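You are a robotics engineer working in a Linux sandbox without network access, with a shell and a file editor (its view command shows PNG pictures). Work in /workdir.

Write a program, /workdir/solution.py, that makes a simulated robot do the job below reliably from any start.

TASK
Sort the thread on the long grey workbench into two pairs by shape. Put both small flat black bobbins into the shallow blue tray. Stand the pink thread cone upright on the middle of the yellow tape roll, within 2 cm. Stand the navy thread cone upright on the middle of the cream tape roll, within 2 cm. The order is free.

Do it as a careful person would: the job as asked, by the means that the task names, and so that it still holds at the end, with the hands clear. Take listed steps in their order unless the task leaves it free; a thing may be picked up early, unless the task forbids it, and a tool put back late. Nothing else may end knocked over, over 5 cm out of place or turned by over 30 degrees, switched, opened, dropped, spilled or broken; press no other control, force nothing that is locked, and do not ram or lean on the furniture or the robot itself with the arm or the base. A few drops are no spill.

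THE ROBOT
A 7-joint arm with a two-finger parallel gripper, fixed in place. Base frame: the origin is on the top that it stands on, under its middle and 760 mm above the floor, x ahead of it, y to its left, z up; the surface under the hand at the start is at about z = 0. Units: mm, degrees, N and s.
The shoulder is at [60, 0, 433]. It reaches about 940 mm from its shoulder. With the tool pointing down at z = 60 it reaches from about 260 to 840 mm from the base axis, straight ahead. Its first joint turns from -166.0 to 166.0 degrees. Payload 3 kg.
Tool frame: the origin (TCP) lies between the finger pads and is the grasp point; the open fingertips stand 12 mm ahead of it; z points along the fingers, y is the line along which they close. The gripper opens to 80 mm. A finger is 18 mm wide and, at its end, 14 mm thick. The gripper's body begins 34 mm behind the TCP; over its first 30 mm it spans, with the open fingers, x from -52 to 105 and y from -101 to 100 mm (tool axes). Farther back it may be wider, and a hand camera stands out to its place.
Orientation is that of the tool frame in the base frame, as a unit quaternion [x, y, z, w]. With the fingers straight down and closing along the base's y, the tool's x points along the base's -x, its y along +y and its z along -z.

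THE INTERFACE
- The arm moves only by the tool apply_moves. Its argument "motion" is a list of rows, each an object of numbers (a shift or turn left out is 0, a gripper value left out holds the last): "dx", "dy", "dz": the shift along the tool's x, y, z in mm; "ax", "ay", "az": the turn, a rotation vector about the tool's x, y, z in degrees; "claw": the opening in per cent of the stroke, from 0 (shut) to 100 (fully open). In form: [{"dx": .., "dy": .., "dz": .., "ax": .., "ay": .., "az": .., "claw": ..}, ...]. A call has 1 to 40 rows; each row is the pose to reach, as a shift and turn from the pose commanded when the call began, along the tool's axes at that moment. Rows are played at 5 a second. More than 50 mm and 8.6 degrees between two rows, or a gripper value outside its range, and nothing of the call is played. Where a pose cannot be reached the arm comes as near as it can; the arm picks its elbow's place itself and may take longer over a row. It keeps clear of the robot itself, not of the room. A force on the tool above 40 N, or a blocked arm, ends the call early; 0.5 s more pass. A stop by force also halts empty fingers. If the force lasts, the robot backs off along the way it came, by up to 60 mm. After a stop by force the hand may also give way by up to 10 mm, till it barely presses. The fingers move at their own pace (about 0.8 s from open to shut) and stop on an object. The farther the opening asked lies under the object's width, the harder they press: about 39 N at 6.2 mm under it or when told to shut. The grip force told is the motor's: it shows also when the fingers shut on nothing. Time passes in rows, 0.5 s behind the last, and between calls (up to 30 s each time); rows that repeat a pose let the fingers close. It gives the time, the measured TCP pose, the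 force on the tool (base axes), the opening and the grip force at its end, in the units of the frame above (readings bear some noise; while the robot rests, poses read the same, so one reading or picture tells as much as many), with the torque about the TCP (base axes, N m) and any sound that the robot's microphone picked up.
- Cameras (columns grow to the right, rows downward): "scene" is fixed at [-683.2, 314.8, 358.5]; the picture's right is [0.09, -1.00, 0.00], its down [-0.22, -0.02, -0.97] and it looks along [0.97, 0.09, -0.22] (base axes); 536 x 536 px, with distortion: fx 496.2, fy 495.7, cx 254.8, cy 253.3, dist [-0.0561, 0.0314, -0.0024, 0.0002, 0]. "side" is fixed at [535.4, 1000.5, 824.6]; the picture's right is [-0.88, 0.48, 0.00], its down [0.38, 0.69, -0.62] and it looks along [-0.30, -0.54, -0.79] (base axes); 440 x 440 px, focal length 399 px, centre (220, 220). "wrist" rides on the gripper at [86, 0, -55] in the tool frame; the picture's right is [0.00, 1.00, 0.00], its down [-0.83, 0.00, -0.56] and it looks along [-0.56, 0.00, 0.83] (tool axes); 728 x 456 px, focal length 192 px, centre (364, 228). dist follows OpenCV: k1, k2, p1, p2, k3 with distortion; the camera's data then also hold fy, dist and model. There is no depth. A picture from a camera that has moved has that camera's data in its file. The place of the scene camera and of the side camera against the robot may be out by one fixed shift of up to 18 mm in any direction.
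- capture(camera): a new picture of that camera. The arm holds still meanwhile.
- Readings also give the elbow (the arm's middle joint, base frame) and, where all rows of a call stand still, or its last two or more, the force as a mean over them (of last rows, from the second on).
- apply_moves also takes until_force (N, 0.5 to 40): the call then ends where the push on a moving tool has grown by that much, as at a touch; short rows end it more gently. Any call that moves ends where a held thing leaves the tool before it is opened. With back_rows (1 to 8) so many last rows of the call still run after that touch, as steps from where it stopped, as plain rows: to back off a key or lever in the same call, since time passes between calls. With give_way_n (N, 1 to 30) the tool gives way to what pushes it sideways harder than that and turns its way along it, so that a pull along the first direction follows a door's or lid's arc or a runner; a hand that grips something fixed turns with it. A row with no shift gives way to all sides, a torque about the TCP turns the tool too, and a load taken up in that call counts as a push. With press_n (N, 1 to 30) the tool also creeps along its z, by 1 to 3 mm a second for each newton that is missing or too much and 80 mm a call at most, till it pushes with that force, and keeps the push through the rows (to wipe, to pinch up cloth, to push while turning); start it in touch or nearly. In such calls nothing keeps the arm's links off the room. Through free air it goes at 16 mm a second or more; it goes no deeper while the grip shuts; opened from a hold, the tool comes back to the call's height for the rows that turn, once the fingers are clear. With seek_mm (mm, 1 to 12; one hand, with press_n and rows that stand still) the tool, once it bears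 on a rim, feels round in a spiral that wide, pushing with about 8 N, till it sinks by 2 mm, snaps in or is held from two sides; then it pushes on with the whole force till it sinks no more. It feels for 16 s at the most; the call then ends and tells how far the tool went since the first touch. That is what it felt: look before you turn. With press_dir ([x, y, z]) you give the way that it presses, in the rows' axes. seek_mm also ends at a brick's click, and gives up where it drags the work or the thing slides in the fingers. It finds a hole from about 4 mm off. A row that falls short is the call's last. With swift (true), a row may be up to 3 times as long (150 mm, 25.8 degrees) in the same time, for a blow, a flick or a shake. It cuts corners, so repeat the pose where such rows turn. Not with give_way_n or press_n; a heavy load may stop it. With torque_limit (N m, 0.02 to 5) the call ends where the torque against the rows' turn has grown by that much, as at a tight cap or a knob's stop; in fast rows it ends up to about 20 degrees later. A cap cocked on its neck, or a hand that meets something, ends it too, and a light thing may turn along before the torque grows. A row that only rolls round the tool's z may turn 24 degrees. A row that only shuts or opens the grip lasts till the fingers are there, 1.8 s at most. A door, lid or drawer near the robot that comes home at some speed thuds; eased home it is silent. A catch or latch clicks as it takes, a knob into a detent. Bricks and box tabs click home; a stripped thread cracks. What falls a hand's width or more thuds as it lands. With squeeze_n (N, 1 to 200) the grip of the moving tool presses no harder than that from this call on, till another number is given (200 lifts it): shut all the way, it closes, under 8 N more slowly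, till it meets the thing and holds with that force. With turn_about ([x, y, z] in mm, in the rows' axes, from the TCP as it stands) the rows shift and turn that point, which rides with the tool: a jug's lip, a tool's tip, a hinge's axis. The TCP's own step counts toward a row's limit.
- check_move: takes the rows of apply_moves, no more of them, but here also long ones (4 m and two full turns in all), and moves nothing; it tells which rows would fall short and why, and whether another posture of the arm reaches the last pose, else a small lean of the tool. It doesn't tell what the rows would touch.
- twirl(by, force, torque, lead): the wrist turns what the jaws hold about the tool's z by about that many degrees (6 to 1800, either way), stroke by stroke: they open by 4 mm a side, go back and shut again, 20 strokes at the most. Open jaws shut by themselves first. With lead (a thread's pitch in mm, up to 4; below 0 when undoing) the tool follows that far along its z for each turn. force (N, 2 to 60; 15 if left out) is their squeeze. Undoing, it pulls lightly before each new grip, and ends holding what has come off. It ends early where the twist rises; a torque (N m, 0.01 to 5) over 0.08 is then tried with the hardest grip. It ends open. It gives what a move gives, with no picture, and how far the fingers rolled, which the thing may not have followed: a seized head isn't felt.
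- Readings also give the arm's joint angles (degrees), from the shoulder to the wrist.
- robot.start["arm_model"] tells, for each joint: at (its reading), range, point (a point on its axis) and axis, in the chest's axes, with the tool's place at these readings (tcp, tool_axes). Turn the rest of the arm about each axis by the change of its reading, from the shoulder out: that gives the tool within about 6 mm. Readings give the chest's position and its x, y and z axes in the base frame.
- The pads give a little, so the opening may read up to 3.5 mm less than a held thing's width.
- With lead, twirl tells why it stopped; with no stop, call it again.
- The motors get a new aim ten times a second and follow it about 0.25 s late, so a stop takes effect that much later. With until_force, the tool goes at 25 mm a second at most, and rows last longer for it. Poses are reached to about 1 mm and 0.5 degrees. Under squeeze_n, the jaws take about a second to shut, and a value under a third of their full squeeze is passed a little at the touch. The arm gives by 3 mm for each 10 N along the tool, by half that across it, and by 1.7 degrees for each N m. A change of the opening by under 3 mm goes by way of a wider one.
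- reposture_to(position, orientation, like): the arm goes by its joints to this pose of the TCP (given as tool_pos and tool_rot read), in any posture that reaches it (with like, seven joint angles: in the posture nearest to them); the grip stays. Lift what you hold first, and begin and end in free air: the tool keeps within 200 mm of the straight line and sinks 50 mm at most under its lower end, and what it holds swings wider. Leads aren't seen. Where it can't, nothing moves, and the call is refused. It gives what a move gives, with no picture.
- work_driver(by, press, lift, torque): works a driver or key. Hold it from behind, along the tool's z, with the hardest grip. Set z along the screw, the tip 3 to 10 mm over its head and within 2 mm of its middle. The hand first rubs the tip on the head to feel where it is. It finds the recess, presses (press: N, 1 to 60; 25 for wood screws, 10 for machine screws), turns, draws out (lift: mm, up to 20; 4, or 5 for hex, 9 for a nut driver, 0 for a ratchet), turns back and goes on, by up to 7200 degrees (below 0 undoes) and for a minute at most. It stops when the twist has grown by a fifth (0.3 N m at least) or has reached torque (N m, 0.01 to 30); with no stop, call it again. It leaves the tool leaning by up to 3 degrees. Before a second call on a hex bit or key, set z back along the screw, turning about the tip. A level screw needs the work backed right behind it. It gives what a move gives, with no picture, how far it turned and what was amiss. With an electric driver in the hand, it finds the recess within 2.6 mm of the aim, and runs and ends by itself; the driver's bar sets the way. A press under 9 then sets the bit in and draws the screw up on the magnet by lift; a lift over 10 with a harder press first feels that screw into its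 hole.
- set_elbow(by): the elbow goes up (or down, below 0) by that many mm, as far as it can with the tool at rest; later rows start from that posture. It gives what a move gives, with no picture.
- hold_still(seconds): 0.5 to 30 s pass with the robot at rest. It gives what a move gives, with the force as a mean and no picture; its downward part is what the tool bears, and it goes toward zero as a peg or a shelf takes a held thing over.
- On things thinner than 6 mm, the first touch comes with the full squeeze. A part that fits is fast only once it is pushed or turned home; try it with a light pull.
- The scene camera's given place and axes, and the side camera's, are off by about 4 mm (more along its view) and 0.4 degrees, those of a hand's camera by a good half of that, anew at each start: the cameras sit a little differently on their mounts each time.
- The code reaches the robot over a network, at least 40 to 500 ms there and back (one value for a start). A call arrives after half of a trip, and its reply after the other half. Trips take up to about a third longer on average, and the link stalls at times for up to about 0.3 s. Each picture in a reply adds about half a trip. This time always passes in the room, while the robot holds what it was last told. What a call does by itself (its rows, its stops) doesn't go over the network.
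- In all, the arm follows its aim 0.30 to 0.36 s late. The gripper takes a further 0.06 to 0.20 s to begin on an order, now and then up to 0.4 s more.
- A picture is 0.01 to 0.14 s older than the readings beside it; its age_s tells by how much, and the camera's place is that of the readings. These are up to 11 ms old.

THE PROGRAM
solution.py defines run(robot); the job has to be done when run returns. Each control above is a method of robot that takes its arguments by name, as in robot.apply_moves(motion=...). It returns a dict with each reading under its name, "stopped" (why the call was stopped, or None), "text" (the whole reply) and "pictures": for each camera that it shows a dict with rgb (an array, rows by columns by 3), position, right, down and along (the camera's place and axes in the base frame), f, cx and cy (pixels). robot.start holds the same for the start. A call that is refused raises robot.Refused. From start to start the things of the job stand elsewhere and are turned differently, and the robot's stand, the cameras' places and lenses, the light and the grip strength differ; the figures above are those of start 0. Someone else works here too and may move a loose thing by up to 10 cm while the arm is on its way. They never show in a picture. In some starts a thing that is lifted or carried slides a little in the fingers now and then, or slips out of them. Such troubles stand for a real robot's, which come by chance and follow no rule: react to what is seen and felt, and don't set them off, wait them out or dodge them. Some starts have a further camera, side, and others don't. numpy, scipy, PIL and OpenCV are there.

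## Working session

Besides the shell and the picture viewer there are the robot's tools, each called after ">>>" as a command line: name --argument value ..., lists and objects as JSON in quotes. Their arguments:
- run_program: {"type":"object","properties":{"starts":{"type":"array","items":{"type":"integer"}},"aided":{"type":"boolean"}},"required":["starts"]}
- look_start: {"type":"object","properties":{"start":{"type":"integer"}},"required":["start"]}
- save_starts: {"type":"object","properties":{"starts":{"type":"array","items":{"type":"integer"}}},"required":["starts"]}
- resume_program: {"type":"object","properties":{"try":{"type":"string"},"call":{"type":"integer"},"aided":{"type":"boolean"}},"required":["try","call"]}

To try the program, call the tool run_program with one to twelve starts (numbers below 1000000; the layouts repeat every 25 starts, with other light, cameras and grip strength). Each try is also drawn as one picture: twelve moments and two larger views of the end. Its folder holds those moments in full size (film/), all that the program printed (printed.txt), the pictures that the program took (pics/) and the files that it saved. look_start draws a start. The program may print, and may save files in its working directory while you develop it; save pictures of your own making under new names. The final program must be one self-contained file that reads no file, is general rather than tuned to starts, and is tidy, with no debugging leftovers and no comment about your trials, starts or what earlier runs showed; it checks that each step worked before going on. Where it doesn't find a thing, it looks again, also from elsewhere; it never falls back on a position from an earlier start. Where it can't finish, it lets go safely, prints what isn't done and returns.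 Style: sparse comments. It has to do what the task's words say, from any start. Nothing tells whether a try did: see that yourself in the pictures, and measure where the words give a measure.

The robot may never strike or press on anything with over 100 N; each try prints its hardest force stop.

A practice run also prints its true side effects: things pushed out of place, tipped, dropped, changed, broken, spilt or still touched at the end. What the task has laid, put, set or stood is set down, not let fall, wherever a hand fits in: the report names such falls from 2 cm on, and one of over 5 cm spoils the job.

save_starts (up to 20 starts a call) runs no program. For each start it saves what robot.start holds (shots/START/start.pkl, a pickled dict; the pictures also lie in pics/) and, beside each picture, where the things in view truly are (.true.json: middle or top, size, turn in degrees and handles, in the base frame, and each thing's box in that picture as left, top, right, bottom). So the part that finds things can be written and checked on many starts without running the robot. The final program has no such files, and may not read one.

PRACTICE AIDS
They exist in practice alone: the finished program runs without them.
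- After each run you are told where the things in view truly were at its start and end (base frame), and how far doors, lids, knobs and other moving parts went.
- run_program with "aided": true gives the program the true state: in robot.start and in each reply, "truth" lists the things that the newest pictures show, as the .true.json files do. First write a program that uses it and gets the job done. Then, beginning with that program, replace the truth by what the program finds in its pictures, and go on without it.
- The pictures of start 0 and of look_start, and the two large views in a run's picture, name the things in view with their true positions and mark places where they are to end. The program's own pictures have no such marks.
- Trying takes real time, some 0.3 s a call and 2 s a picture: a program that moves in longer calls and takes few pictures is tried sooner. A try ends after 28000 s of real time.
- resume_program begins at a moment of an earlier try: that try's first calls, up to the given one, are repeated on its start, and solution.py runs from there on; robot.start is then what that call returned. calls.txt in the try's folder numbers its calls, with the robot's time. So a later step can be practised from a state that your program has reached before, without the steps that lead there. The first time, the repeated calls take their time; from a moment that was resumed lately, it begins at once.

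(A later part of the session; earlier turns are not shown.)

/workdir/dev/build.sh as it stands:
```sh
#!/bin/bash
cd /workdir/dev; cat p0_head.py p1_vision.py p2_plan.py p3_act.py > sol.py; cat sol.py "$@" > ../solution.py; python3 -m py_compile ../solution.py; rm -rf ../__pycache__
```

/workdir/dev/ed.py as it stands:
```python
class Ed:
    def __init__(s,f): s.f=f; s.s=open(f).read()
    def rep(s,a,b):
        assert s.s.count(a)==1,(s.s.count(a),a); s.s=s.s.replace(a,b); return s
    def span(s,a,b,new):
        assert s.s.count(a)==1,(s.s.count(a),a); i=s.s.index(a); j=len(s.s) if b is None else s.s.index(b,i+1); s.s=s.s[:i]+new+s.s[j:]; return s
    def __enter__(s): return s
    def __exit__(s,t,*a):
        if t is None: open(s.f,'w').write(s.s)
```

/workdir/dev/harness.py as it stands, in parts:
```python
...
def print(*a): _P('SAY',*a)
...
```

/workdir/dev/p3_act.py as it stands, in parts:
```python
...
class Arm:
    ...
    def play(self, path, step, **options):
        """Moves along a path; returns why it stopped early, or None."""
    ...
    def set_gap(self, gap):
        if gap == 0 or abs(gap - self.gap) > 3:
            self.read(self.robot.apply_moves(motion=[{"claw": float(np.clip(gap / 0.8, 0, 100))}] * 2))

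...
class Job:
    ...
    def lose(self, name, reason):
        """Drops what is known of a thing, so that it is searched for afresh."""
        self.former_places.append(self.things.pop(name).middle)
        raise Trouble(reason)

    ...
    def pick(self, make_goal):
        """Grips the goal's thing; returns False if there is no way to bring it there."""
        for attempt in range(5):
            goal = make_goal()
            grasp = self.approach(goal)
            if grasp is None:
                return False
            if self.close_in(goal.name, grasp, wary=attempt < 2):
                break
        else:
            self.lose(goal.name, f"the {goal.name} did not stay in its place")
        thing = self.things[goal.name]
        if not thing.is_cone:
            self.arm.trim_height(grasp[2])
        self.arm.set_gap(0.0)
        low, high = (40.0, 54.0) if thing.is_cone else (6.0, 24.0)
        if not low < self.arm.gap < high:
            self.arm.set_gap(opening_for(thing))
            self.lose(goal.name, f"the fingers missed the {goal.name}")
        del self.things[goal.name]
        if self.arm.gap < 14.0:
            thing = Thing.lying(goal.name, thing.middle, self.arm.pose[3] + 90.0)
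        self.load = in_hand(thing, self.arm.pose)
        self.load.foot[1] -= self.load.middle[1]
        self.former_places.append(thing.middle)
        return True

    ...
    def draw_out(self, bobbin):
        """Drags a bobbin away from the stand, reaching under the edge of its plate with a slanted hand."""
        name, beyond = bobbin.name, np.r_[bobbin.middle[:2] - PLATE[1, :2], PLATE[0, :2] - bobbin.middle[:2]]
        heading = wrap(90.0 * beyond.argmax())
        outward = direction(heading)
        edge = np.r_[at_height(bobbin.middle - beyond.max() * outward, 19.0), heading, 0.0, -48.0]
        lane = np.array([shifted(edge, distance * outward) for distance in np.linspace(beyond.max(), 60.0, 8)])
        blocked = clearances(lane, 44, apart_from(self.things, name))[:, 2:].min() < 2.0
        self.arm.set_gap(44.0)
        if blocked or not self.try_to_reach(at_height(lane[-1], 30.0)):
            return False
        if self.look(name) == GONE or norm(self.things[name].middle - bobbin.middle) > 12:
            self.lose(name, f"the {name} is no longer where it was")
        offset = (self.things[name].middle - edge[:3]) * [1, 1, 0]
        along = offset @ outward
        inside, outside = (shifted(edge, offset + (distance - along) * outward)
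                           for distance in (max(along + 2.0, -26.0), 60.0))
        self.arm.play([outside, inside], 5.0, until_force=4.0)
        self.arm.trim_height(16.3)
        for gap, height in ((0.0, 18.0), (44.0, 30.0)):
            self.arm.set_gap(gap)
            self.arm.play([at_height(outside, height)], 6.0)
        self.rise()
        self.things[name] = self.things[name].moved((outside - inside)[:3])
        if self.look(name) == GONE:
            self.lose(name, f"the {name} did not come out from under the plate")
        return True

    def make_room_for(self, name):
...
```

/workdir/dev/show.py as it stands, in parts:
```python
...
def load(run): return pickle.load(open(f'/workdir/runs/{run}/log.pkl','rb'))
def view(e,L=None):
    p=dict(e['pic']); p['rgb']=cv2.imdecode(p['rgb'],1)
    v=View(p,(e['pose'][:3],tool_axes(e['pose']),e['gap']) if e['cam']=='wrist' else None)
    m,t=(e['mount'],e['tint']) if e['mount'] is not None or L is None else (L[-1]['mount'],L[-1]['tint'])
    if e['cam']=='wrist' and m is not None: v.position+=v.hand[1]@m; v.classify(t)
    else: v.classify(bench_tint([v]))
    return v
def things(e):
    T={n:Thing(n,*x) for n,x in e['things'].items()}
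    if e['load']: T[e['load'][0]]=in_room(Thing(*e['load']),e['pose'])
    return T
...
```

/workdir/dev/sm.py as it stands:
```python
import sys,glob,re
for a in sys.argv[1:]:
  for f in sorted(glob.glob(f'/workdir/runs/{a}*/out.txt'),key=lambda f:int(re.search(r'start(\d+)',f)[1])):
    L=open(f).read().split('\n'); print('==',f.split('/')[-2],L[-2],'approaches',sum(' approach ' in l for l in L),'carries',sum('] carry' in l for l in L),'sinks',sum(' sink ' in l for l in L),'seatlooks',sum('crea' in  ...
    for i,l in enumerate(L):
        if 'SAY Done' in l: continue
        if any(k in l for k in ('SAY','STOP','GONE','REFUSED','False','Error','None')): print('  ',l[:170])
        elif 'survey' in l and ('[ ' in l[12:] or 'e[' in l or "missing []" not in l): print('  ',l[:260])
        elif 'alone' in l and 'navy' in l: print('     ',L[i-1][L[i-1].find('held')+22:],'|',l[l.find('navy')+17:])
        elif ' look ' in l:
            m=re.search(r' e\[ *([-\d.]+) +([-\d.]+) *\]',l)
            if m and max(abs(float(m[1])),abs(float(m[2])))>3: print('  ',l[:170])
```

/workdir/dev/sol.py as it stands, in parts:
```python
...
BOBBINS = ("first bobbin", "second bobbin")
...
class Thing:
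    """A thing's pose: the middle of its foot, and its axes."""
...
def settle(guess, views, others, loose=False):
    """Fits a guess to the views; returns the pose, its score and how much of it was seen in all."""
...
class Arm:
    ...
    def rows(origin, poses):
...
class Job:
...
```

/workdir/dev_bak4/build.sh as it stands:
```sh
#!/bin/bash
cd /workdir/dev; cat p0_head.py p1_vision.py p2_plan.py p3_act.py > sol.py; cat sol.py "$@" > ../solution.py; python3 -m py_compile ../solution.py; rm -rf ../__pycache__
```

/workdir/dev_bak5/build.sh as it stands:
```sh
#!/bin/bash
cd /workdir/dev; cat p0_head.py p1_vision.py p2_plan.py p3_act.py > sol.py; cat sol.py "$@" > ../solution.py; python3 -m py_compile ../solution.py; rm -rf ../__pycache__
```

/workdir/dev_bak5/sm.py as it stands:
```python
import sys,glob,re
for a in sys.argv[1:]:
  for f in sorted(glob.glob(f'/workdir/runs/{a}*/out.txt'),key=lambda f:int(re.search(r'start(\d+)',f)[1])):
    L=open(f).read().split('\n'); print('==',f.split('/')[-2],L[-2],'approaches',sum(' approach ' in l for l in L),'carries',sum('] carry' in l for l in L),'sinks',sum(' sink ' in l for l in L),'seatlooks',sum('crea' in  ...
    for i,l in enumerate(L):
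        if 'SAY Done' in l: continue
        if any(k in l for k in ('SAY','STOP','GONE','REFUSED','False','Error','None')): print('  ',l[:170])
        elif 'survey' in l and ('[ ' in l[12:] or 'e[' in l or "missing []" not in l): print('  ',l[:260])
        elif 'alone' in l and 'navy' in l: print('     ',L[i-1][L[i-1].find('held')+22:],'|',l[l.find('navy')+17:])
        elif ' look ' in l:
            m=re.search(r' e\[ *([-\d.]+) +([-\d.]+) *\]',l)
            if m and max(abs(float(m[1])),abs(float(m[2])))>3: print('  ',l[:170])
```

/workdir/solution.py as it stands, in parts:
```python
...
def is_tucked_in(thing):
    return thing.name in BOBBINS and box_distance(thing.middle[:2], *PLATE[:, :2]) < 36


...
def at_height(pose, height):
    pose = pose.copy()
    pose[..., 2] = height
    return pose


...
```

>>> run_program --starts '[18,13,22,42,0]' --aided true

```text
start 18: the program ran to its end; ended at 369 s after 209 calls; force stops 0; side effects: none; picture: runs/052_start18/film.png
truly, at the start (base frame, mm): full bobbin middle [223.0, 117.0, 5.0], turned -95.0 degrees; bobbin tray top [612.0, -95.0, 2.0], turned -45.0 degrees; full bobbin middle [616.0, -494.0, 5.0], turned -144.0 degrees; pink thread cone middle [366.0, -129.0, 55.0], turned -34.0 degrees; yellow tape roll middle [379.0, -15.0, 7.0], turned 43.0 degrees; navy thread cone middle [684.0, -466.0, 55.0], turned 143.0 degrees; masking tape roll middle [747.0, -215.0, 23.0], turned -45.0 degrees; thread spool middle [506.0, -201.0, 22.0], turned -45.0 degrees; bobbin tray middle [612.0, -95.0, 8.0], turned -45.0 degrees
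truly, at the end (base frame, mm): full bobbin middle [621.0, -85.0, 9.0], turned -79.0 degrees; bobbin tray top [613.0, -94.0, 2.0], turned -45.0 degrees; full bobbin middle [601.0, -106.0, 9.0], turned -69.0 degrees; pink thread cone middle [380.0, -16.0, 68.0], turned -28.0 degrees; yellow tape roll middle [379.0, -15.0, 7.0], turned 43.0 degrees; navy thread cone middle [747.0, -214.0, 99.0], turned 158.0 degrees; masking tape roll middle [747.0, -215.0, 23.0], turned -45.0 degrees; thread spool middle [506.0, -201.0, 22.0], turned -45.0 degrees; bobbin tray middle [613.0, -94.0, 8.0], turned -45.0 degrees

start 13: the program crashed; ended at 43 s after 26 calls; force stops 0; side effects: none; picture: runs/052_start13/film.png
truly, at the start (base frame, mm): full bobbin middle [127.0, -226.0, 5.0], turned -10.0 degrees; bobbin tray top [535.0, -196.0, 2.0], turned -35.0 degrees; full bobbin middle [447.0, -598.0, 5.0], turned 76.0 degrees; pink thread cone middle [221.0, -309.0, 55.0], turned 40.0 degrees; yellow tape roll middle [229.0, 4.0, 7.0], turned 171.0 degrees; navy thread cone middle [603.0, -649.0, 55.0], turned 125.0 degrees; masking tape roll middle [752.0, -471.0, 23.0], turned 71.0 degrees; thread spool middle [385.0, -315.0, 22.0], turned -45.0 degrees
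truly, at the end (base frame, mm): full bobbin middle [66.0, -174.0, 5.0], turned -14.0 degrees; bobbin tray top [535.0, -196.0, 2.0], turned -35.0 degrees; full bobbin middle [447.0, -598.0, 5.0], turned 76.0 degrees; pink thread cone middle [221.0, -309.0, 55.0], turned 40.0 degrees; yellow tape roll middle [229.0, 4.0, 7.0], turned 171.0 degrees; navy thread cone middle [603.0, -649.0, 55.0], turned 125.0 degrees; masking tape roll middle [752.0, -471.0, 23.0], turned 71.0 degrees; thread spool middle [385.0, -315.0, 22.0], turned -45.0 degrees
Traceback (most recent call last):
  File "solution.py", line 1672, in run
    if 'prelude' in globals(): prelude(r)
                               ~~~~~~~^^^
  File "solution.py", line 1689, in prelude
    ok=j.pick(lambda:j.aside(n,False)); grasps=g0
  File "solution.py", line 1646, in w
    r=f(s,*a,**k); after(s,r,*a); return r
  File "solution.py", line 1347, in pick
    if self.close_in(goal.name, grasp, wary=attempt < 2):
       ~~~~~~~~~~~~~^^^^^^^^^^^^^^^^^^^^^^^^^^^^^^^^^^^^
  File "solution.py", line 1646, in w
    r=f(s,*a,**k); after(s,r,*a); return r
  File "solution.py", line 1326, in close_in
    self.lose(name, f"the {name} is no longer where it was")
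    ~~~~~~~~~^^^^^^^^^^^^^^^^^^^^^^^^^^^^^^^^^^^^^^^^^^^^^^^
  File "solution.py", line 1316, in lose
    raise Trouble(reason)
<run_path>.Trouble: the second bobbin is no longer where it was

start 22: the program ran to its end; ended at 535 s after 294 calls; force stops 0; side effects: none; picture: runs/052_start22/film.png
truly, at the start (base frame, mm): full bobbin middle [672.0, 63.0, 5.0], turned -21.0 degrees; bobbin tray top [567.0, -220.0, 2.0], turned -17.0 degrees; full bobbin middle [255.0, -57.0, 5.0], turned -7.0 degrees; pink thread cone middle [681.0, 142.0, 55.0], turned -102.0 degrees; yellow tape roll middle [929.0, -84.0, 7.0], turned 89.0 degrees; navy thread cone middle [316.0, -198.0, 55.0], turned 141.0 degrees; masking tape roll middle [173.0, -215.0, 23.0], turned -64.0 degrees; bobbin tray middle [567.0, -220.0, 8.0], turned -17.0 degrees; thread spool middle [590.0, -50.0, 22.0], turned 180.0 degrees
truly, at the end (base frame, mm): full bobbin middle [562.0, -234.0, 9.0], turned 55.0 degrees; bobbin tray top [567.0, -220.0, 2.0], turned -17.0 degrees; pink thread cone middle [932.0, -85.0, 68.0], turned -163.0 degrees; yellow tape roll middle [930.0, -84.0, 7.0], turned 89.0 degrees; navy thread cone middle [173.0, -215.0, 99.0], turned 118.0 degrees; masking tape roll middle [173.0, -215.0, 23.0], turned -64.0 degrees; thread spool middle [590.0, -50.0, 22.0], turned 180.0 degrees; bobbin tray middle [567.0, -220.0, 8.0], turned -17.0 degrees

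start 42: the program ran to its end; ended at 426 s after 225 calls; force stops 0; side effects: none; picture: runs/052_start42/film.png
truly, at the start (base frame, mm): full bobbin middle [-8.0, 278.0, 5.0], turned -168.0 degrees; bobbin tray top [190.0, 658.0, 2.0], turned 45.0 degrees; full bobbin middle [351.0, 584.0, 5.0], turned 20.0 degrees; pink thread cone middle [416.0, 494.0, 55.0], turned 168.0 degrees; yellow tape roll middle [111.0, 334.0, 7.0], turned -168.0 degrees; navy thread cone middle [484.0, 699.0, 55.0], turned -60.0 degrees; masking tape roll middle [310.0, 793.0, 23.0], turned 45.0 degrees; thread spool middle [296.0, 552.0, 22.0], turned 45.0 degrees; bobbin tray middle [190.0, 658.0, 8.0], turned 45.0 degrees
truly, at the end (base frame, mm): full bobbin middle [180.0, 667.0, 9.0], turned 111.0 degrees; bobbin tray top [191.0, 659.0, 2.0], turned 45.0 degrees; full bobbin middle [199.0, 651.0, 9.0], turned 115.0 degrees; pink thread cone middle [112.0, 335.0, 68.0], turned 166.0 degrees; yellow tape roll middle [111.0, 334.0, 7.0], turned -168.0 degrees; navy thread cone middle [310.0, 793.0, 99.0], turned -52.0 degrees; masking tape roll middle [310.0, 793.0, 23.0], turned 45.0 degrees; thread spool middle [296.0, 552.0, 22.0], turned 45.0 degrees; bobbin tray middle [191.0, 659.0, 8.0], turned 45.0 degrees

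start 0: the program ran to its end; ended at 358 s after 215 calls; force stops 0; side effects: none; picture: runs/052_start0/film.png
truly, at the start (base frame, mm): full bobbin middle [21.0, 339.0, 5.0], turned 129.0 degrees; bobbin tray top [383.0, 654.0, 2.0], turned 125.0 degrees; full bobbin middle [300.0, 628.0, 5.0], turned 0.0 degrees; pink thread cone middle [244.0, 503.0, 55.0], turned -88.0 degrees; yellow tape roll middle [183.0, 362.0, 7.0], turned 4.0 degrees; navy thread cone middle [541.0, 696.0, 55.0], turned -110.0 degrees; masking tape roll middle [349.0, 824.0, 23.0], turned 45.0 degrees
truly, at the end (base frame, mm): full bobbin middle [367.0, 677.0, 9.0], turned -21.0 degrees; bobbin tray top [383.0, 654.0, 2.0], turned 125.0 degrees; full bobbin middle [372.0, 646.0, 9.0], turned -82.0 degrees; pink thread cone middle [183.0, 363.0, 68.0], turned -89.0 degrees; yellow tape roll middle [183.0, 362.0, 7.0], turned 4.0 degrees; navy thread cone middle [350.0, 826.0, 99.0], turned -95.0 degrees; masking tape roll middle [350.0, 825.0, 23.0], turned 45.0 degrees; thread spool middle [335.0, 584.0, 22.0], turned 45.0 degrees; bobbin tray middle [383.0, 654.0, 8.0], turned 125.0 degrees
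```

```bash
cd /workdir/dev; python3 sm.py 052; head -12 ../runs/052_start13/out.txt | cut -c1-160; python3 - <<'EOF'
from data import *
L=load('052_start13'); print([(e['n'],e['pose']) for e in L[-3:]])
L=load('052_start22'); b=Thing(BOBBINS[1],[155,-45,0])
for e in L:
    if 40<e['n']<110:
        v=view(e,L); t,sc,seen=settle(b,[v],[]); print(e['n'],e['cam'],e['pose'],'%.2f %.2f'%(sc,seen),[x['centre'] for x in e['truth'] if 'full' in x['name']])
EOF
python3 show.py 052_start13 22,26
```

```text
== 052_start0 [215 357s] real 552 cpu 56 approaches 6 carries 4 sinks 4 seatlooks 4
   [4 0s] REFUSED reposture_to it found no way there; nothing moved
   [31 58s] approach first bobbin None [ 20.4 341.2  16.3 112.5   0.  -45. ] roll 16 clear 9.9 [ 86  25  14 134 -15  67   0]
   [46 86s] SAY staged True (-75, 205) [-74.5 263.4 200.3  90.2  -0.  -45. ]
   [71 128s] REFUSED reposture_to it found no way there; nothing moved
   [72 128s] REFUSED reposture_to it found no way there; nothing moved
   [84 151s] approach second bobbin tray None  [  38   10   28  141  -34   12 -143]
   [84 151s] pick False [245.  504.6 269.7 239.9   0.2 -19.8] 80.0
   [99 183s] SAY draw_out True seco[-76 206   5] e[ -1.7 -67.9] seco[-75 275   5] e[-1.   1.4]
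       tilt1.8 e[0.3 0.5] gap 44.9 miss [0.  0.5 1.4] true [1. 1.] |  tilt0.5 e[0.9 0.4]
== 052_start13 [26 42s] real 71 cpu 9 approaches 1 carries 0 sinks 0 seatlooks 0
   [17 29s] approach second bobbin None [ 124.9 -228.6   16.3 -142.5    0.   -45. ] roll -68 clear 9.9 [-102   11   10  162   44   48    9]
   [22 36s]   look z46 GONE seco[ 128 -226    5] e[ 61.7 -51.8] 
   [26 42s]   look z200 GONE seco[ 128 -226    5] e[ 61.7 -51.8] 
       ok=j.pick(lambda:j.aside(n,False)); grasps=g0
== 052_start18 [209 368s] real 558 cpu 38 approaches 7 carries 5 sinks 4 seatlooks 3
   [17 33s] approach second bobbin None [224.8 118.2  16.3  22.5   0.  -45. ] roll -13 clear 9.9 [  3  13  26 160   0  53   8]
   [33 62s] SAY staged True (135, 60) [191.8  61.1 202.2  -0.1   0.1 -45. ]
   [52 90s] approach second bobbin tray None  [-41  34   2  84   2  71  14]
   [52 90s] pick False [ 584.  -426.5  317.6  -54.4    0.2  -10.2] 79.7
   [67 122s] SAY draw_out True seco[175  60   5] e[-30.3   1.2] seco[205  59   5] e[0.4 0.1]
   [77 145s] STOP stopped in row 25: the held thing left the tool; the commanded pose is now the measured on [541.8, -124.2, 57.9] [-0.6, 0.7, -0.7] 0.2
   [77 145s] SAY Trouble with the second bobbin: stopped in row 25: the held thing left the tool; the commanded pose is now the measured one. Looking again.
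      00] tilt0.2 e[-0.2  0.1] gap 48.9 miss [-0.1  0.   0.6] true [0. 0.] | 99] tilt0.8 e[ 0.2 -0.9]
== 052_start22 [294 535s] real 852 cpu 143 approaches 8 carries 3 sinks 3 seatlooks 4
   [26 44s] approach first bobbin None [255.4 -56.7  16.3  45.    0.  -45. ] roll 61 clear 9.9 [ 46  12 -40 167 -30  44 -12]
   [41 69s] SAY staged True (155, -45) [193.2 -46.5 200.    0.1   0.  -45. ]
   [68 111s] approach first bobbin tray None  [ -14   33   10  100  -11   38 -162]
   [68 111s] pick False [757.7 -64.  271.4 164.6   0.1 -10.3] 79.6
   [73 124s]   look z31 GONE firs[175 -45   5] e[65.9 -3.6] 
   [73 124s] SAY Trouble: the first bobbin is no longer where it was. Looking again.
   [130 241s] survey ye 1.7 | cr 0.5 | pi 1.1 | na 1.2 | tr 1.1 | sp 0.9 | se 0.9 missing ['first bobbin'] open 4
      01] tilt0.1 e[-0.3 -0. ] gap 48.1 miss [ 0.1 -0.1  1.3] true [0. 0.] | 99] tilt0.2 e[-0.2  0.2]
   [236 413s] survey ye 0.3 | cr 0.4 | pi 2.5 | na 0.3 | tr 1.4 | spoo[589 -50  22] | se 0.6 | firs[ 510 -251   11] tilt90.0 e[-52.4 -16.8] missing [] open 1
   [240 421s]   look z150  firs[ 514 -252   11] tilt90.0 e[-47.7 -17.7] 
   [241 423s] approach first bobbin tray None  [-28  18  -1 135   0  28 -78]
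   [241 423s] pick False [ 506.2 -253.1  201.    48.5   -0.2   -0.2] 36.2
   [241 423s] approach first bobbin None None  [-28  18  -1 135   0  28 -78]
   [241 423s] pick False [ 506.2 -253.1  201.    48.5   -0.2   -0.2] 36.2
   [294 535s] survey ye 0.3 | cr 0.4 | pi 2.3 | na 0.3 | tr 1.3 | sp 0.4 | se 0.4 missing ['first bobbin'] open 1
   [294 535s] SAY Not done: the first bobbin is not seen in the tray.
== 052_start42 [225 426s] real 647 cpu 55 approaches 7 carries 5 sinks 5 seatlooks 2
   [17 33s] approach second bobbin None [ -8.3 278.5  16.3  67.5   0.  -45. ] roll -36 clear 9.9 [ 80  18  14 148  17  57  12]
   [32 66s] SAY staged True (10, 186) [ 11.  261.9 200.3  90.    0.  -45.1]
   [56 117s] approach second bobbin tray None  [  42   24   20  115  -19   33 -157]
   [56 117s] pick False [366.7 557.7 270.1 231.1   0.4 -10.2] 79.8
   [72 152s] SAY draw_out True seco[  7 191   5] e[ -1.8 -82.2] seco[  8 273   5] e[-1.  -0.2]
   [79 171s]   look z43  seco[  9 270   5] e[-0.3 -3.5] 
   [92 178s] SAY Trouble with the second bobbin: there is no way to set the second bobbin down. Looking again.
       tilt0.9 e[-0.2 -0.4] T1 gap 45.9 miss [-0.  -0.1 -0.1] true [ 1. -1.] |  tilt0.4 e[ 0.4 -0.7]
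[8 8s] mount [-0.4  0.4  1.4] tint [-0.9 -3. ]
[14 22s] survey ye 2.3 | cr 2.5 | pi 2.2 | na 1.5 | tr 2.6 | sp 1.8 | fi 2.5 | se 2.0 missing [] open 4
[17 29s] approach second bobbin None [ 124.9 -228.6   16.3 -142.5    0.   -45. ] roll -68 clear 9.9 [-102   11   10  162   44   48    9]
[18 29s]   look z149  seco[ 127 -226    5] e[0.2 0.2] 
[20 33s]   look z96  seco[ 128 -226    5] e[0.7 0.2] 
[22 36s]   look z46 GONE seco[ 128 -226    5] e[ 61.7 -51.8] 
[26 42s]   look z200 GONE seco[ 128 -226    5] e[ 61.7 -51.8] 
[26 42s] Traceback (most recent call last):
  File "solution.py", line 1672, in run
    if 'prelude' in globals(): prelude(r)
                               ~~~~~~~^^^
  File "solution.py", line 1689, in prelude
[(20, array([ 124.4, -225.5,   95.7, -142.6,   -0. ,  -44.7])), (22, array([ 126.8, -226.8,   46.3, -142.2,   -0. ,  -45.3])), (26, array([ 126.4, -226.5,  200.4, -142.2,   -0. ,  -45.2]))]
44 scene [193.3 -46.4 200.4   0.3  -0.  -45.1] 0.91 1.00 [[672.0, 63.0, 5.0], [176.0, -44.0, 5.0]]
45 side [193.3 -46.4 200.4   0.3  -0.  -45.1] 0.00 0.82 [[672.0, 63.0, 5.0], [176.0, -44.0, 5.0]]
48 wrist [ 435.5 -138.8  361.2  -30.2    0.4  -20.1] 0.84 1.00 [[672.0, 63.0, 5.0], [176.0, -44.0, 5.0]]
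51 wrist [453.9  66.6 358.3  19.6  -0.4 -20.1] 0.94 1.00 [[672.0, 63.0, 5.0], [176.0, -44.0, 5.0]]
54 wrist [614.   35.1 321.   18.6   0.1 -20. ] 0.00 0.00 [[672.0, 63.0, 5.0], [176.0, -44.0, 5.0]]
57 wrist [ 601.2 -118.4  319.4  -27.4    0.1  -20.1] 0.00 0.00 [[672.0, 63.0, 5.0], [176.0, -44.0, 5.0]]
58 scene [ 601.2 -118.4  319.4  -27.4    0.1  -20.1] 0.91 1.00 [[672.0, 63.0, 5.0], [176.0, -44.0, 5.0]]
59 side [ 601.2 -118.4  319.4  -27.4    0.1  -20.1] 0.00 0.82 [[672.0, 63.0, 5.0], [176.0, -44.0, 5.0]]
62 wrist [754.7 -62.2 269.1  54.8   0.  -10.1] 0.00 0.00 [[672.0, 63.0, 5.0], [176.0, -44.0, 5.0]]
65 wrist [757.7 -64.  271.4 164.6   0.1 -10.3] 0.00 0.00 [[672.0, 63.0, 5.0], [176.0, -44.0, 5.0]]
73 wrist [207.5 -44.5  31.3   0.3   0.2 -48.1] 0.00 1.00 [[672.0, 63.0, 5.0], [109.0, -41.0, 5.0]]
80 wrist [ 436.4 -140.9  360.5  -30.5   -0.2  -20.1] 0.00 1.00 [[672.0, 63.0, 5.0], [91.0, -40.0, 5.0]]
83 wrist [454.3  66.8 357.2  19.3  -0.1 -19.9] 0.00 1.00 [[672.0, 63.0, 5.0], [91.0, -40.0, 5.0]]
86 wrist [735.4 139.9 319.3  26.5   0.5 -10. ] 0.00 0.00 [[672.0, 63.0, 5.0], [91.0, -40.0, 5.0]]
89 wrist [748.5 -57.7 321.5 -19.6  -0.2  -9.5] 0.00 0.00 [[672.0, 63.0, 5.0], [91.0, -40.0, 5.0]]
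90 scene [748.5 -57.7 321.5 -19.6  -0.2  -9.5] 0.00 1.00 [[672.0, 63.0, 5.0], [91.0, -40.0, 5.0]]
91 side [748.5 -57.7 321.5 -19.6  -0.2  -9.5] 0.00 0.82 [[672.0, 63.0, 5.0]]
94 wrist [ 378.8 -121.9  272.1   38.8    0.2  -20. ] 0.00 1.00 [[672.0, 63.0, 5.0]]
97 wrist [ 450.1 -153.   268.7  148.9    0.3  -19.7] 0.00 1.00 [[672.0, 63.0, 5.0]]
102 wrist [ 218.8 -300.7  270.    -2.    -0.1  -19.9] 0.00 0.78 [[672.0, 63.0, 5.0]]
105 wrist [ 255.6 -371.4  269.   107.6    0.2  -20.2] 0.00 0.72 [[672.0, 63.0, 5.0]]
108 wrist [681.  143.8 275.1  73.    0.3  -9.6] 0.00 0.00 [[672.0, 63.0, 5.0]]
22 ['prelude', 'pick', 'close_in', 'look', 'snap'] [ 126.8 -226.8   46.3 -142.2   -0.   -45.3]
26 ['prelude', 'pick', 'close_in', 'look', 'snap'] [ 126.4 -226.5  200.4 -142.2   -0.   -45.2]
```

View /workdir/pics/z.png

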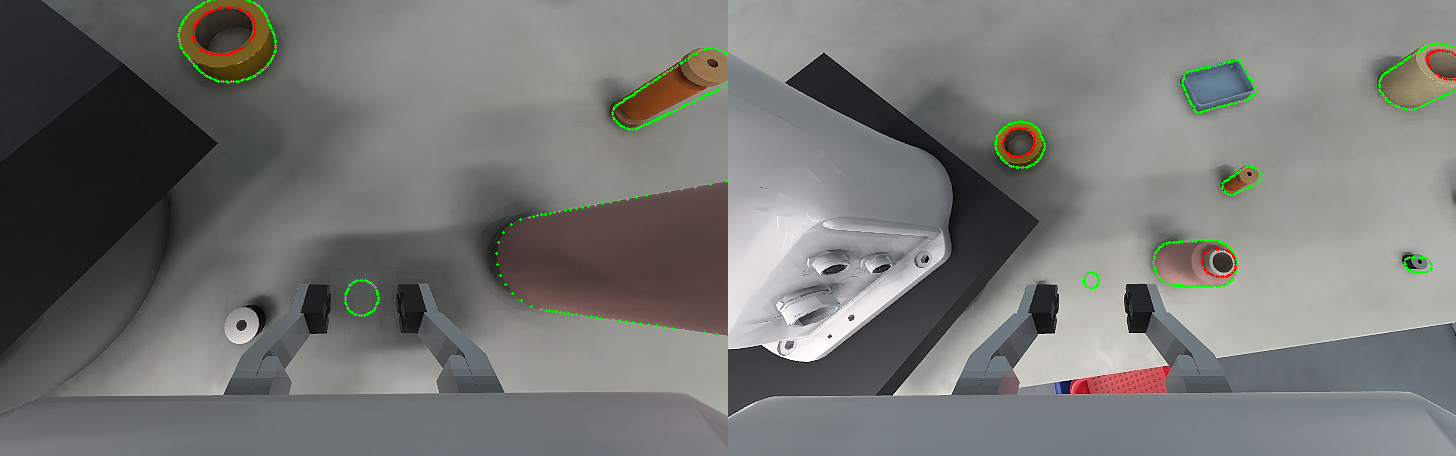

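```bash
cd /workdir/dev; sed -n 24,34p ../runs/052_start18/calls.txt; sed -n 68,76p ../runs/052_start22/calls.txt; python3 show.py 052_start22 73,80; grep -n "" ../runs/052_start42/out.txt | sed -n 18,34p | cut -c1-200; cat > x_probe.py <<'EOF'


def run(robot):
    np.set_printoptions(precision=1,suppress=True,linewidth=200)
    job=Job(robot); arm=job.arm
    print(arm.pose,arm.joints,arm.gap)
    for tilt in (-45,-48):
        poses=np.array([np.r_[x,60,18,0,0,tilt] for x in np.arange(190,110,-5.)])
        print(tilt,robot.check_move(motion=arm.rows(arm.pose,poses))['text'][:300])
    poses=np.array([np.r_[x,60,19,0,0,-45] for x in np.arange(190,130,-5.)])
    r=robot.apply_moves(motion=arm.rows(arm.pose,poses),until_force=4.0); print(r['text'][:700])
    robot.capture(camera='scene'); robot.capture(camera='wrist')
EOF
./build.sh x_probe.py
```

```text
24 45.7 s apply_moves
25 47.4 s apply_moves
26 47.8 s check_move
27 50.3 s apply_moves
28 52.9 s apply_moves
29 54.5 s apply_moves
30 56.1 s apply_moves
31 58.2 s apply_moves
32 59.8 s apply_moves
33 61.5 s apply_moves
34 62.9 s hold_still
68 114.4 s check_move
69 116.0 s apply_moves
70 116.2 s check_move
71 120.7 s apply_moves
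72 123.9 s apply_moves
73 124.0 s capture
74 126.5 s apply_moves
75 128.0 s apply_moves
76 129.4 s apply_moves
73 ['<genexpr>', 'try_job', 'draw_out', 'look', 'snap'] [207.5 -44.5  31.3   0.3   0.2 -48.1]
80 ['run', 'run', 'survey', 'views_from', 'snap'] [ 436.4 -140.9  360.5  -30.5   -0.2  -20.1]
18:[72 152s] SAY draw_out True seco[  7 191   5] e[ -1.8 -82.2] seco[  8 273   5] e[-1.  -0.2]
19:[76 167s] approach second bobbin tray [  8.  273.2  14.9 270.    0.   10. ] roll 169 clear 11.6 [ 114   34  -22  138 -145  -24  -29]
20:[77 167s]   look z103  seco[  8 270   5] e[-0.7 -2.7] 
21:[79 171s]   look z43  seco[  9 270   5] e[-0.3 -3.5] 
22:[80 175s]   closed dz 1.1
23:[81 176s]   trim dz -0.4
24:[82 178s] pick True [  7.4 269.6  14.5 269.9   0.3   9.9] 19.6
25:[83 178s] check would fall short: row 8, 9, 10, 11, 12, 13, 14, 15, 16 (row 8: joint 5, 6 at its end (1 is at the shoulder); short by 28.0 mm and 9.0 degrees; another posture of the arm reaches the
26:[84 178s] check would fall short: row 8, 9, 10, 11, 12, 13, 14, 15, 16, 17, 18, 19, 20 (row 8: joint 5, 6 at its end (1 is at the shoulder); short by 21.0 mm and 9.0 degrees; another posture of the
27:[85 178s] check would fall short: row 8, 9, 10, 11, 12, 13, 14, 15, 16, 17, 18, 19, 20, 21 (row 8: joint 5, 6 at its end (1 is at the shoulder); short by 15.0 mm and 6.0 degrees; another posture of
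28:[86 178s] check would fall short: row 8, 9, 10, 11, 12, 13, 14, 15, 16 (row 8: joint 5, 6 at its end (1 is at the shoulder); short by 20.0 mm and 6.0 degrees; another posture of the arm reaches the
29:[87 178s] check would fall short: row 7, 8, 9, 10, 11, 12, 13, 14, 15, 16, 17 (row 7: joint 5, 6 at its end (1 is at the shoulder); short by 36.0 mm and 5.0 degrees; another posture of the arm reac
30:[88 178s] check would fall short: row 20, 21, 22, 23, 24, 25, 26, 27 (row 20: joint 6, 7 at its end (1 is at the shoulder); short by 8.0 mm and 6.0 degrees; another posture of the arm reaches the l
31:[89 178s] check would fall short: row 16, 17, 18, 19, 20, 21, 22, 23 (row 16: joint 6, 7 at its end (1 is at the shoulder); short by 15.0 mm and 6.0 degrees; another posture of the arm reaches the 
32:[90 178s] check would fall short: row 7, 8, 9, 10, 11, 12, 13, 14, 15, 16 (row 7: joint 5, 6 at its end (1 is at the shoulder); short by 11.0 mm and 3.0 degrees; another posture of the arm reaches 
33:[91 178s] check would fall short: row 8, 9, 10, 11, 12, 13, 14, 15, 16 (row 8: joint 5, 6 at its end (1 is at the shoulder); short by 39.0 mm and 12.0 degrees; another posture of the arm reaches th
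34:[92 178s] check would fall short: row 7, 8, 9, 10, 11, 12, 13, 14, 15, 16 (row 7: joint 5, 6 at its end (1 is at the shoulder); short by 42.0 mm and 4.0 degrees; another posture of the arm reaches 
```

View /workdir/pics/z.png

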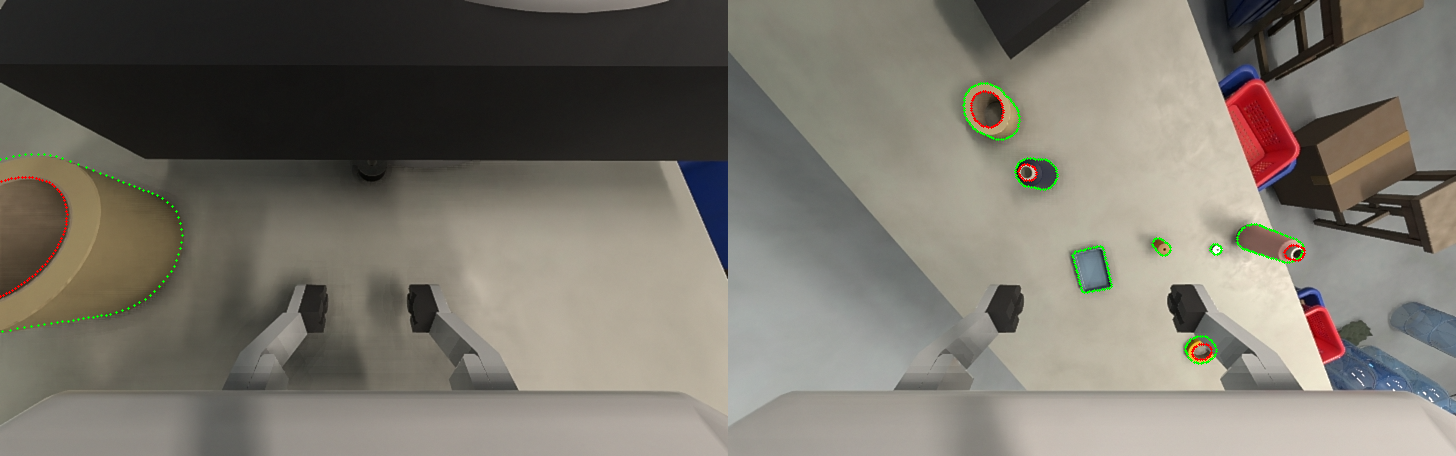

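>>> resume_program --try "052_start18" --call 27 --aided true

```text
start 18: the program ran to its end; ended at 54 s after 5 calls; force stops 0; side effects: bobbin full is still touched; picture: runs/053_start18/film.png
truly, at the start (base frame, mm): full bobbin middle [223.0, 117.0, 5.0], turned -95.0 degrees; bobbin tray top [612.0, -95.0, 2.0], turned -45.0 degrees; full bobbin middle [616.0, -494.0, 5.0], turned -144.0 degrees; pink thread cone middle [366.0, -129.0, 55.0], turned -34.0 degrees; yellow tape roll middle [379.0, -15.0, 7.0], turned 43.0 degrees; navy thread cone middle [684.0, -466.0, 55.0], turned 143.0 degrees; masking tape roll middle [747.0, -215.0, 23.0], turned -45.0 degrees; thread spool middle [506.0, -201.0, 22.0], turned -45.0 degrees; bobbin tray middle [612.0, -95.0, 8.0], turned -45.0 degrees
truly, at the end (base frame, mm): full bobbin middle [176.0, 60.0, 9.0], turned -114.0 degrees; bobbin tray top [612.0, -95.0, 2.0], turned -45.0 degrees; full bobbin middle [616.0, -494.0, 5.0], turned -144.0 degrees; pink thread cone middle [366.0, -129.0, 55.0], turned -34.0 degrees; yellow tape roll middle [379.0, -15.0, 7.0], turned 43.0 degrees; navy thread cone middle [684.0, -466.0, 55.0], turned 143.0 degrees; masking tape roll middle [747.0, -215.0, 23.0], turned -45.0 degrees; thread spool middle [506.0, -201.0, 22.0], turned -45.0 degrees
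[195.   60.1  29.3   0.4   0.  -45. ] [-5.1, 39.8, 11.6, 158.8, -5.7, 27.0, 12.8] 20.1
-45 would fall short: row 4, 5, 6, 7, 8, 9, 10, 11, 12, 13, 14, 15, 16 (row 4: the arm would meet the robot's body; short by 4.0 mm and 0.0 degrees; no clear posture reaches the last pose from here)
-48 would fall short: row 5, 6, 7, 8, 9, 10, 11, 12, 13, 14, 15, 16 (row 5: the arm would meet the robot's body; short by 4.0 mm and 0.0 degrees; no clear posture reaches the last pose from here; it does with the tool turned by [0.0, 30.0, 0.0] degrees about the base axes)
t: 53.1
tool_pos: [177.9, 60.2, 19.9]
tool_rot: [0.001, 0.924, 0.002, -0.383]
wrist_force: [-0.5, 0.1, -0.4]
wrist_torque: [-0.01, 0.0, 0.02]
finger_gap: 20.1
grip_force: 19.6
joint angles: [-4.3, 42.7, 10.7, 159.9, -6.0, 23.0, 13.3]
elbow: [336.0, -4.2, 610.4]
out of reach, approached as far as the arm can: row 4 (row 4: the arm would meet the robot's body; short by 4.0 mm and 0.0 degrees)
joints allow a turn about the tool's z of: [40.0, 0.0]
chest position: [-0.2, -0.0, 432.8]
chest axes: [[1.0, 0.0, 0.0], [0.0, 1.0, 0.0], [0.0, 0.0, 1.0]]
```

```bash
cd /workdir/dev; python3 - <<'EOF'
from ed import Ed
with Ed('p3_act.py') as e:
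    e.rep('''            self.lose(name, f"the {name} did not come out from under the plate")
        return True
''','''            self.lose(name, f"the {name} did not come out from under the plate")
        return not is_tucked_in(self.things[name])
''')
    e.rep('''        for gap, height in ((0.0, 18.0), (44.0, 30.0)):
            self.arm.set_gap(gap)
            self.arm.play([at_height(outside, height)], 6.0)
''','''        self.arm.set_gap(0.0)
        self.arm.play([outside], 6.0)
        self.arm.set_gap(44.0)
        self.arm.play([at_height(outside, 30.0)], 6.0)
''')
EOF
./build.sh; awk 'length>120' ../solution.py; grep -n "def draw_out" -A32 ../solution.py; grep -c "open(\|pickle\|truth\|harness" ../solution.py; cp ../solution.py ../final_v4.py; md5sum ../solution.py
```

```text
1490:    def draw_out(self, bobbin):
1491-        """Drags a bobbin away from the stand, reaching under the edge of its plate with a slanted hand."""
1492-        name, beyond = bobbin.name, np.r_[bobbin.middle[:2] - PLATE[1, :2], PLATE[0, :2] - bobbin.middle[:2]]
1493-        heading = wrap(90.0 * beyond.argmax())
1494-        outward = direction(heading)
1495-        edge = np.r_[at_height(bobbin.middle - beyond.max() * outward, 19.0), heading, 0.0, -48.0]
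1496-        lane = np.array([shifted(edge, distance * outward) for distance in np.linspace(beyond.max(), 60.0, 8)])
1497-        blocked = clearances(lane, 44, apart_from(self.things, name))[:, 2:].min() < 2.0
1498-        self.arm.set_gap(44.0)
1499-        if blocked or not self.try_to_reach(at_height(lane[-1], 30.0)):
1500-            return False
1501-        if self.look(name) == GONE or norm(self.things[name].middle - bobbin.middle) > 12:
1502-            self.lose(name, f"the {name} is no longer where it was")
1503-        offset = (self.things[name].middle - edge[:3]) * [1, 1, 0]
1504-        along = offset @ outward
1505-        inside, outside = (shifted(edge, offset + (distance - along) * outward)
1506-                           for distance in (max(along + 2.0, -26.0), 60.0))
1507-        self.arm.play([outside, inside], 5.0, until_force=4.0)
1508-        self.arm.trim_height(16.3)
1509-        self.arm.set_gap(0.0)
1510-        self.arm.play([outside], 6.0)
1511-        self.arm.set_gap(44.0)
1512-        self.arm.play([at_height(outside, 30.0)], 6.0)
1513-        self.rise()
1514-        self.things[name] = self.things[name].moved((outside - inside)[:3])
1515-        if self.look(name) == GONE:
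1516-            self.lose(name, f"the {name} did not come out from under the plate")
1517-        return not is_tucked_in(self.things[name])
1518-
1519-    def make_room_for(self, name):
1520-        """Where a thing can't go straight to its goal, moves it, or a cone in the way, to a handier place."""
1521-        places = [self.things[name].middle, self.things[ROLL_FOR.get(name, "tray")].middle]
1522-        if self.move_aside(self.things[name]):
0
504dc31ed3206a44ff990d806b70b599  ../solution.py
```

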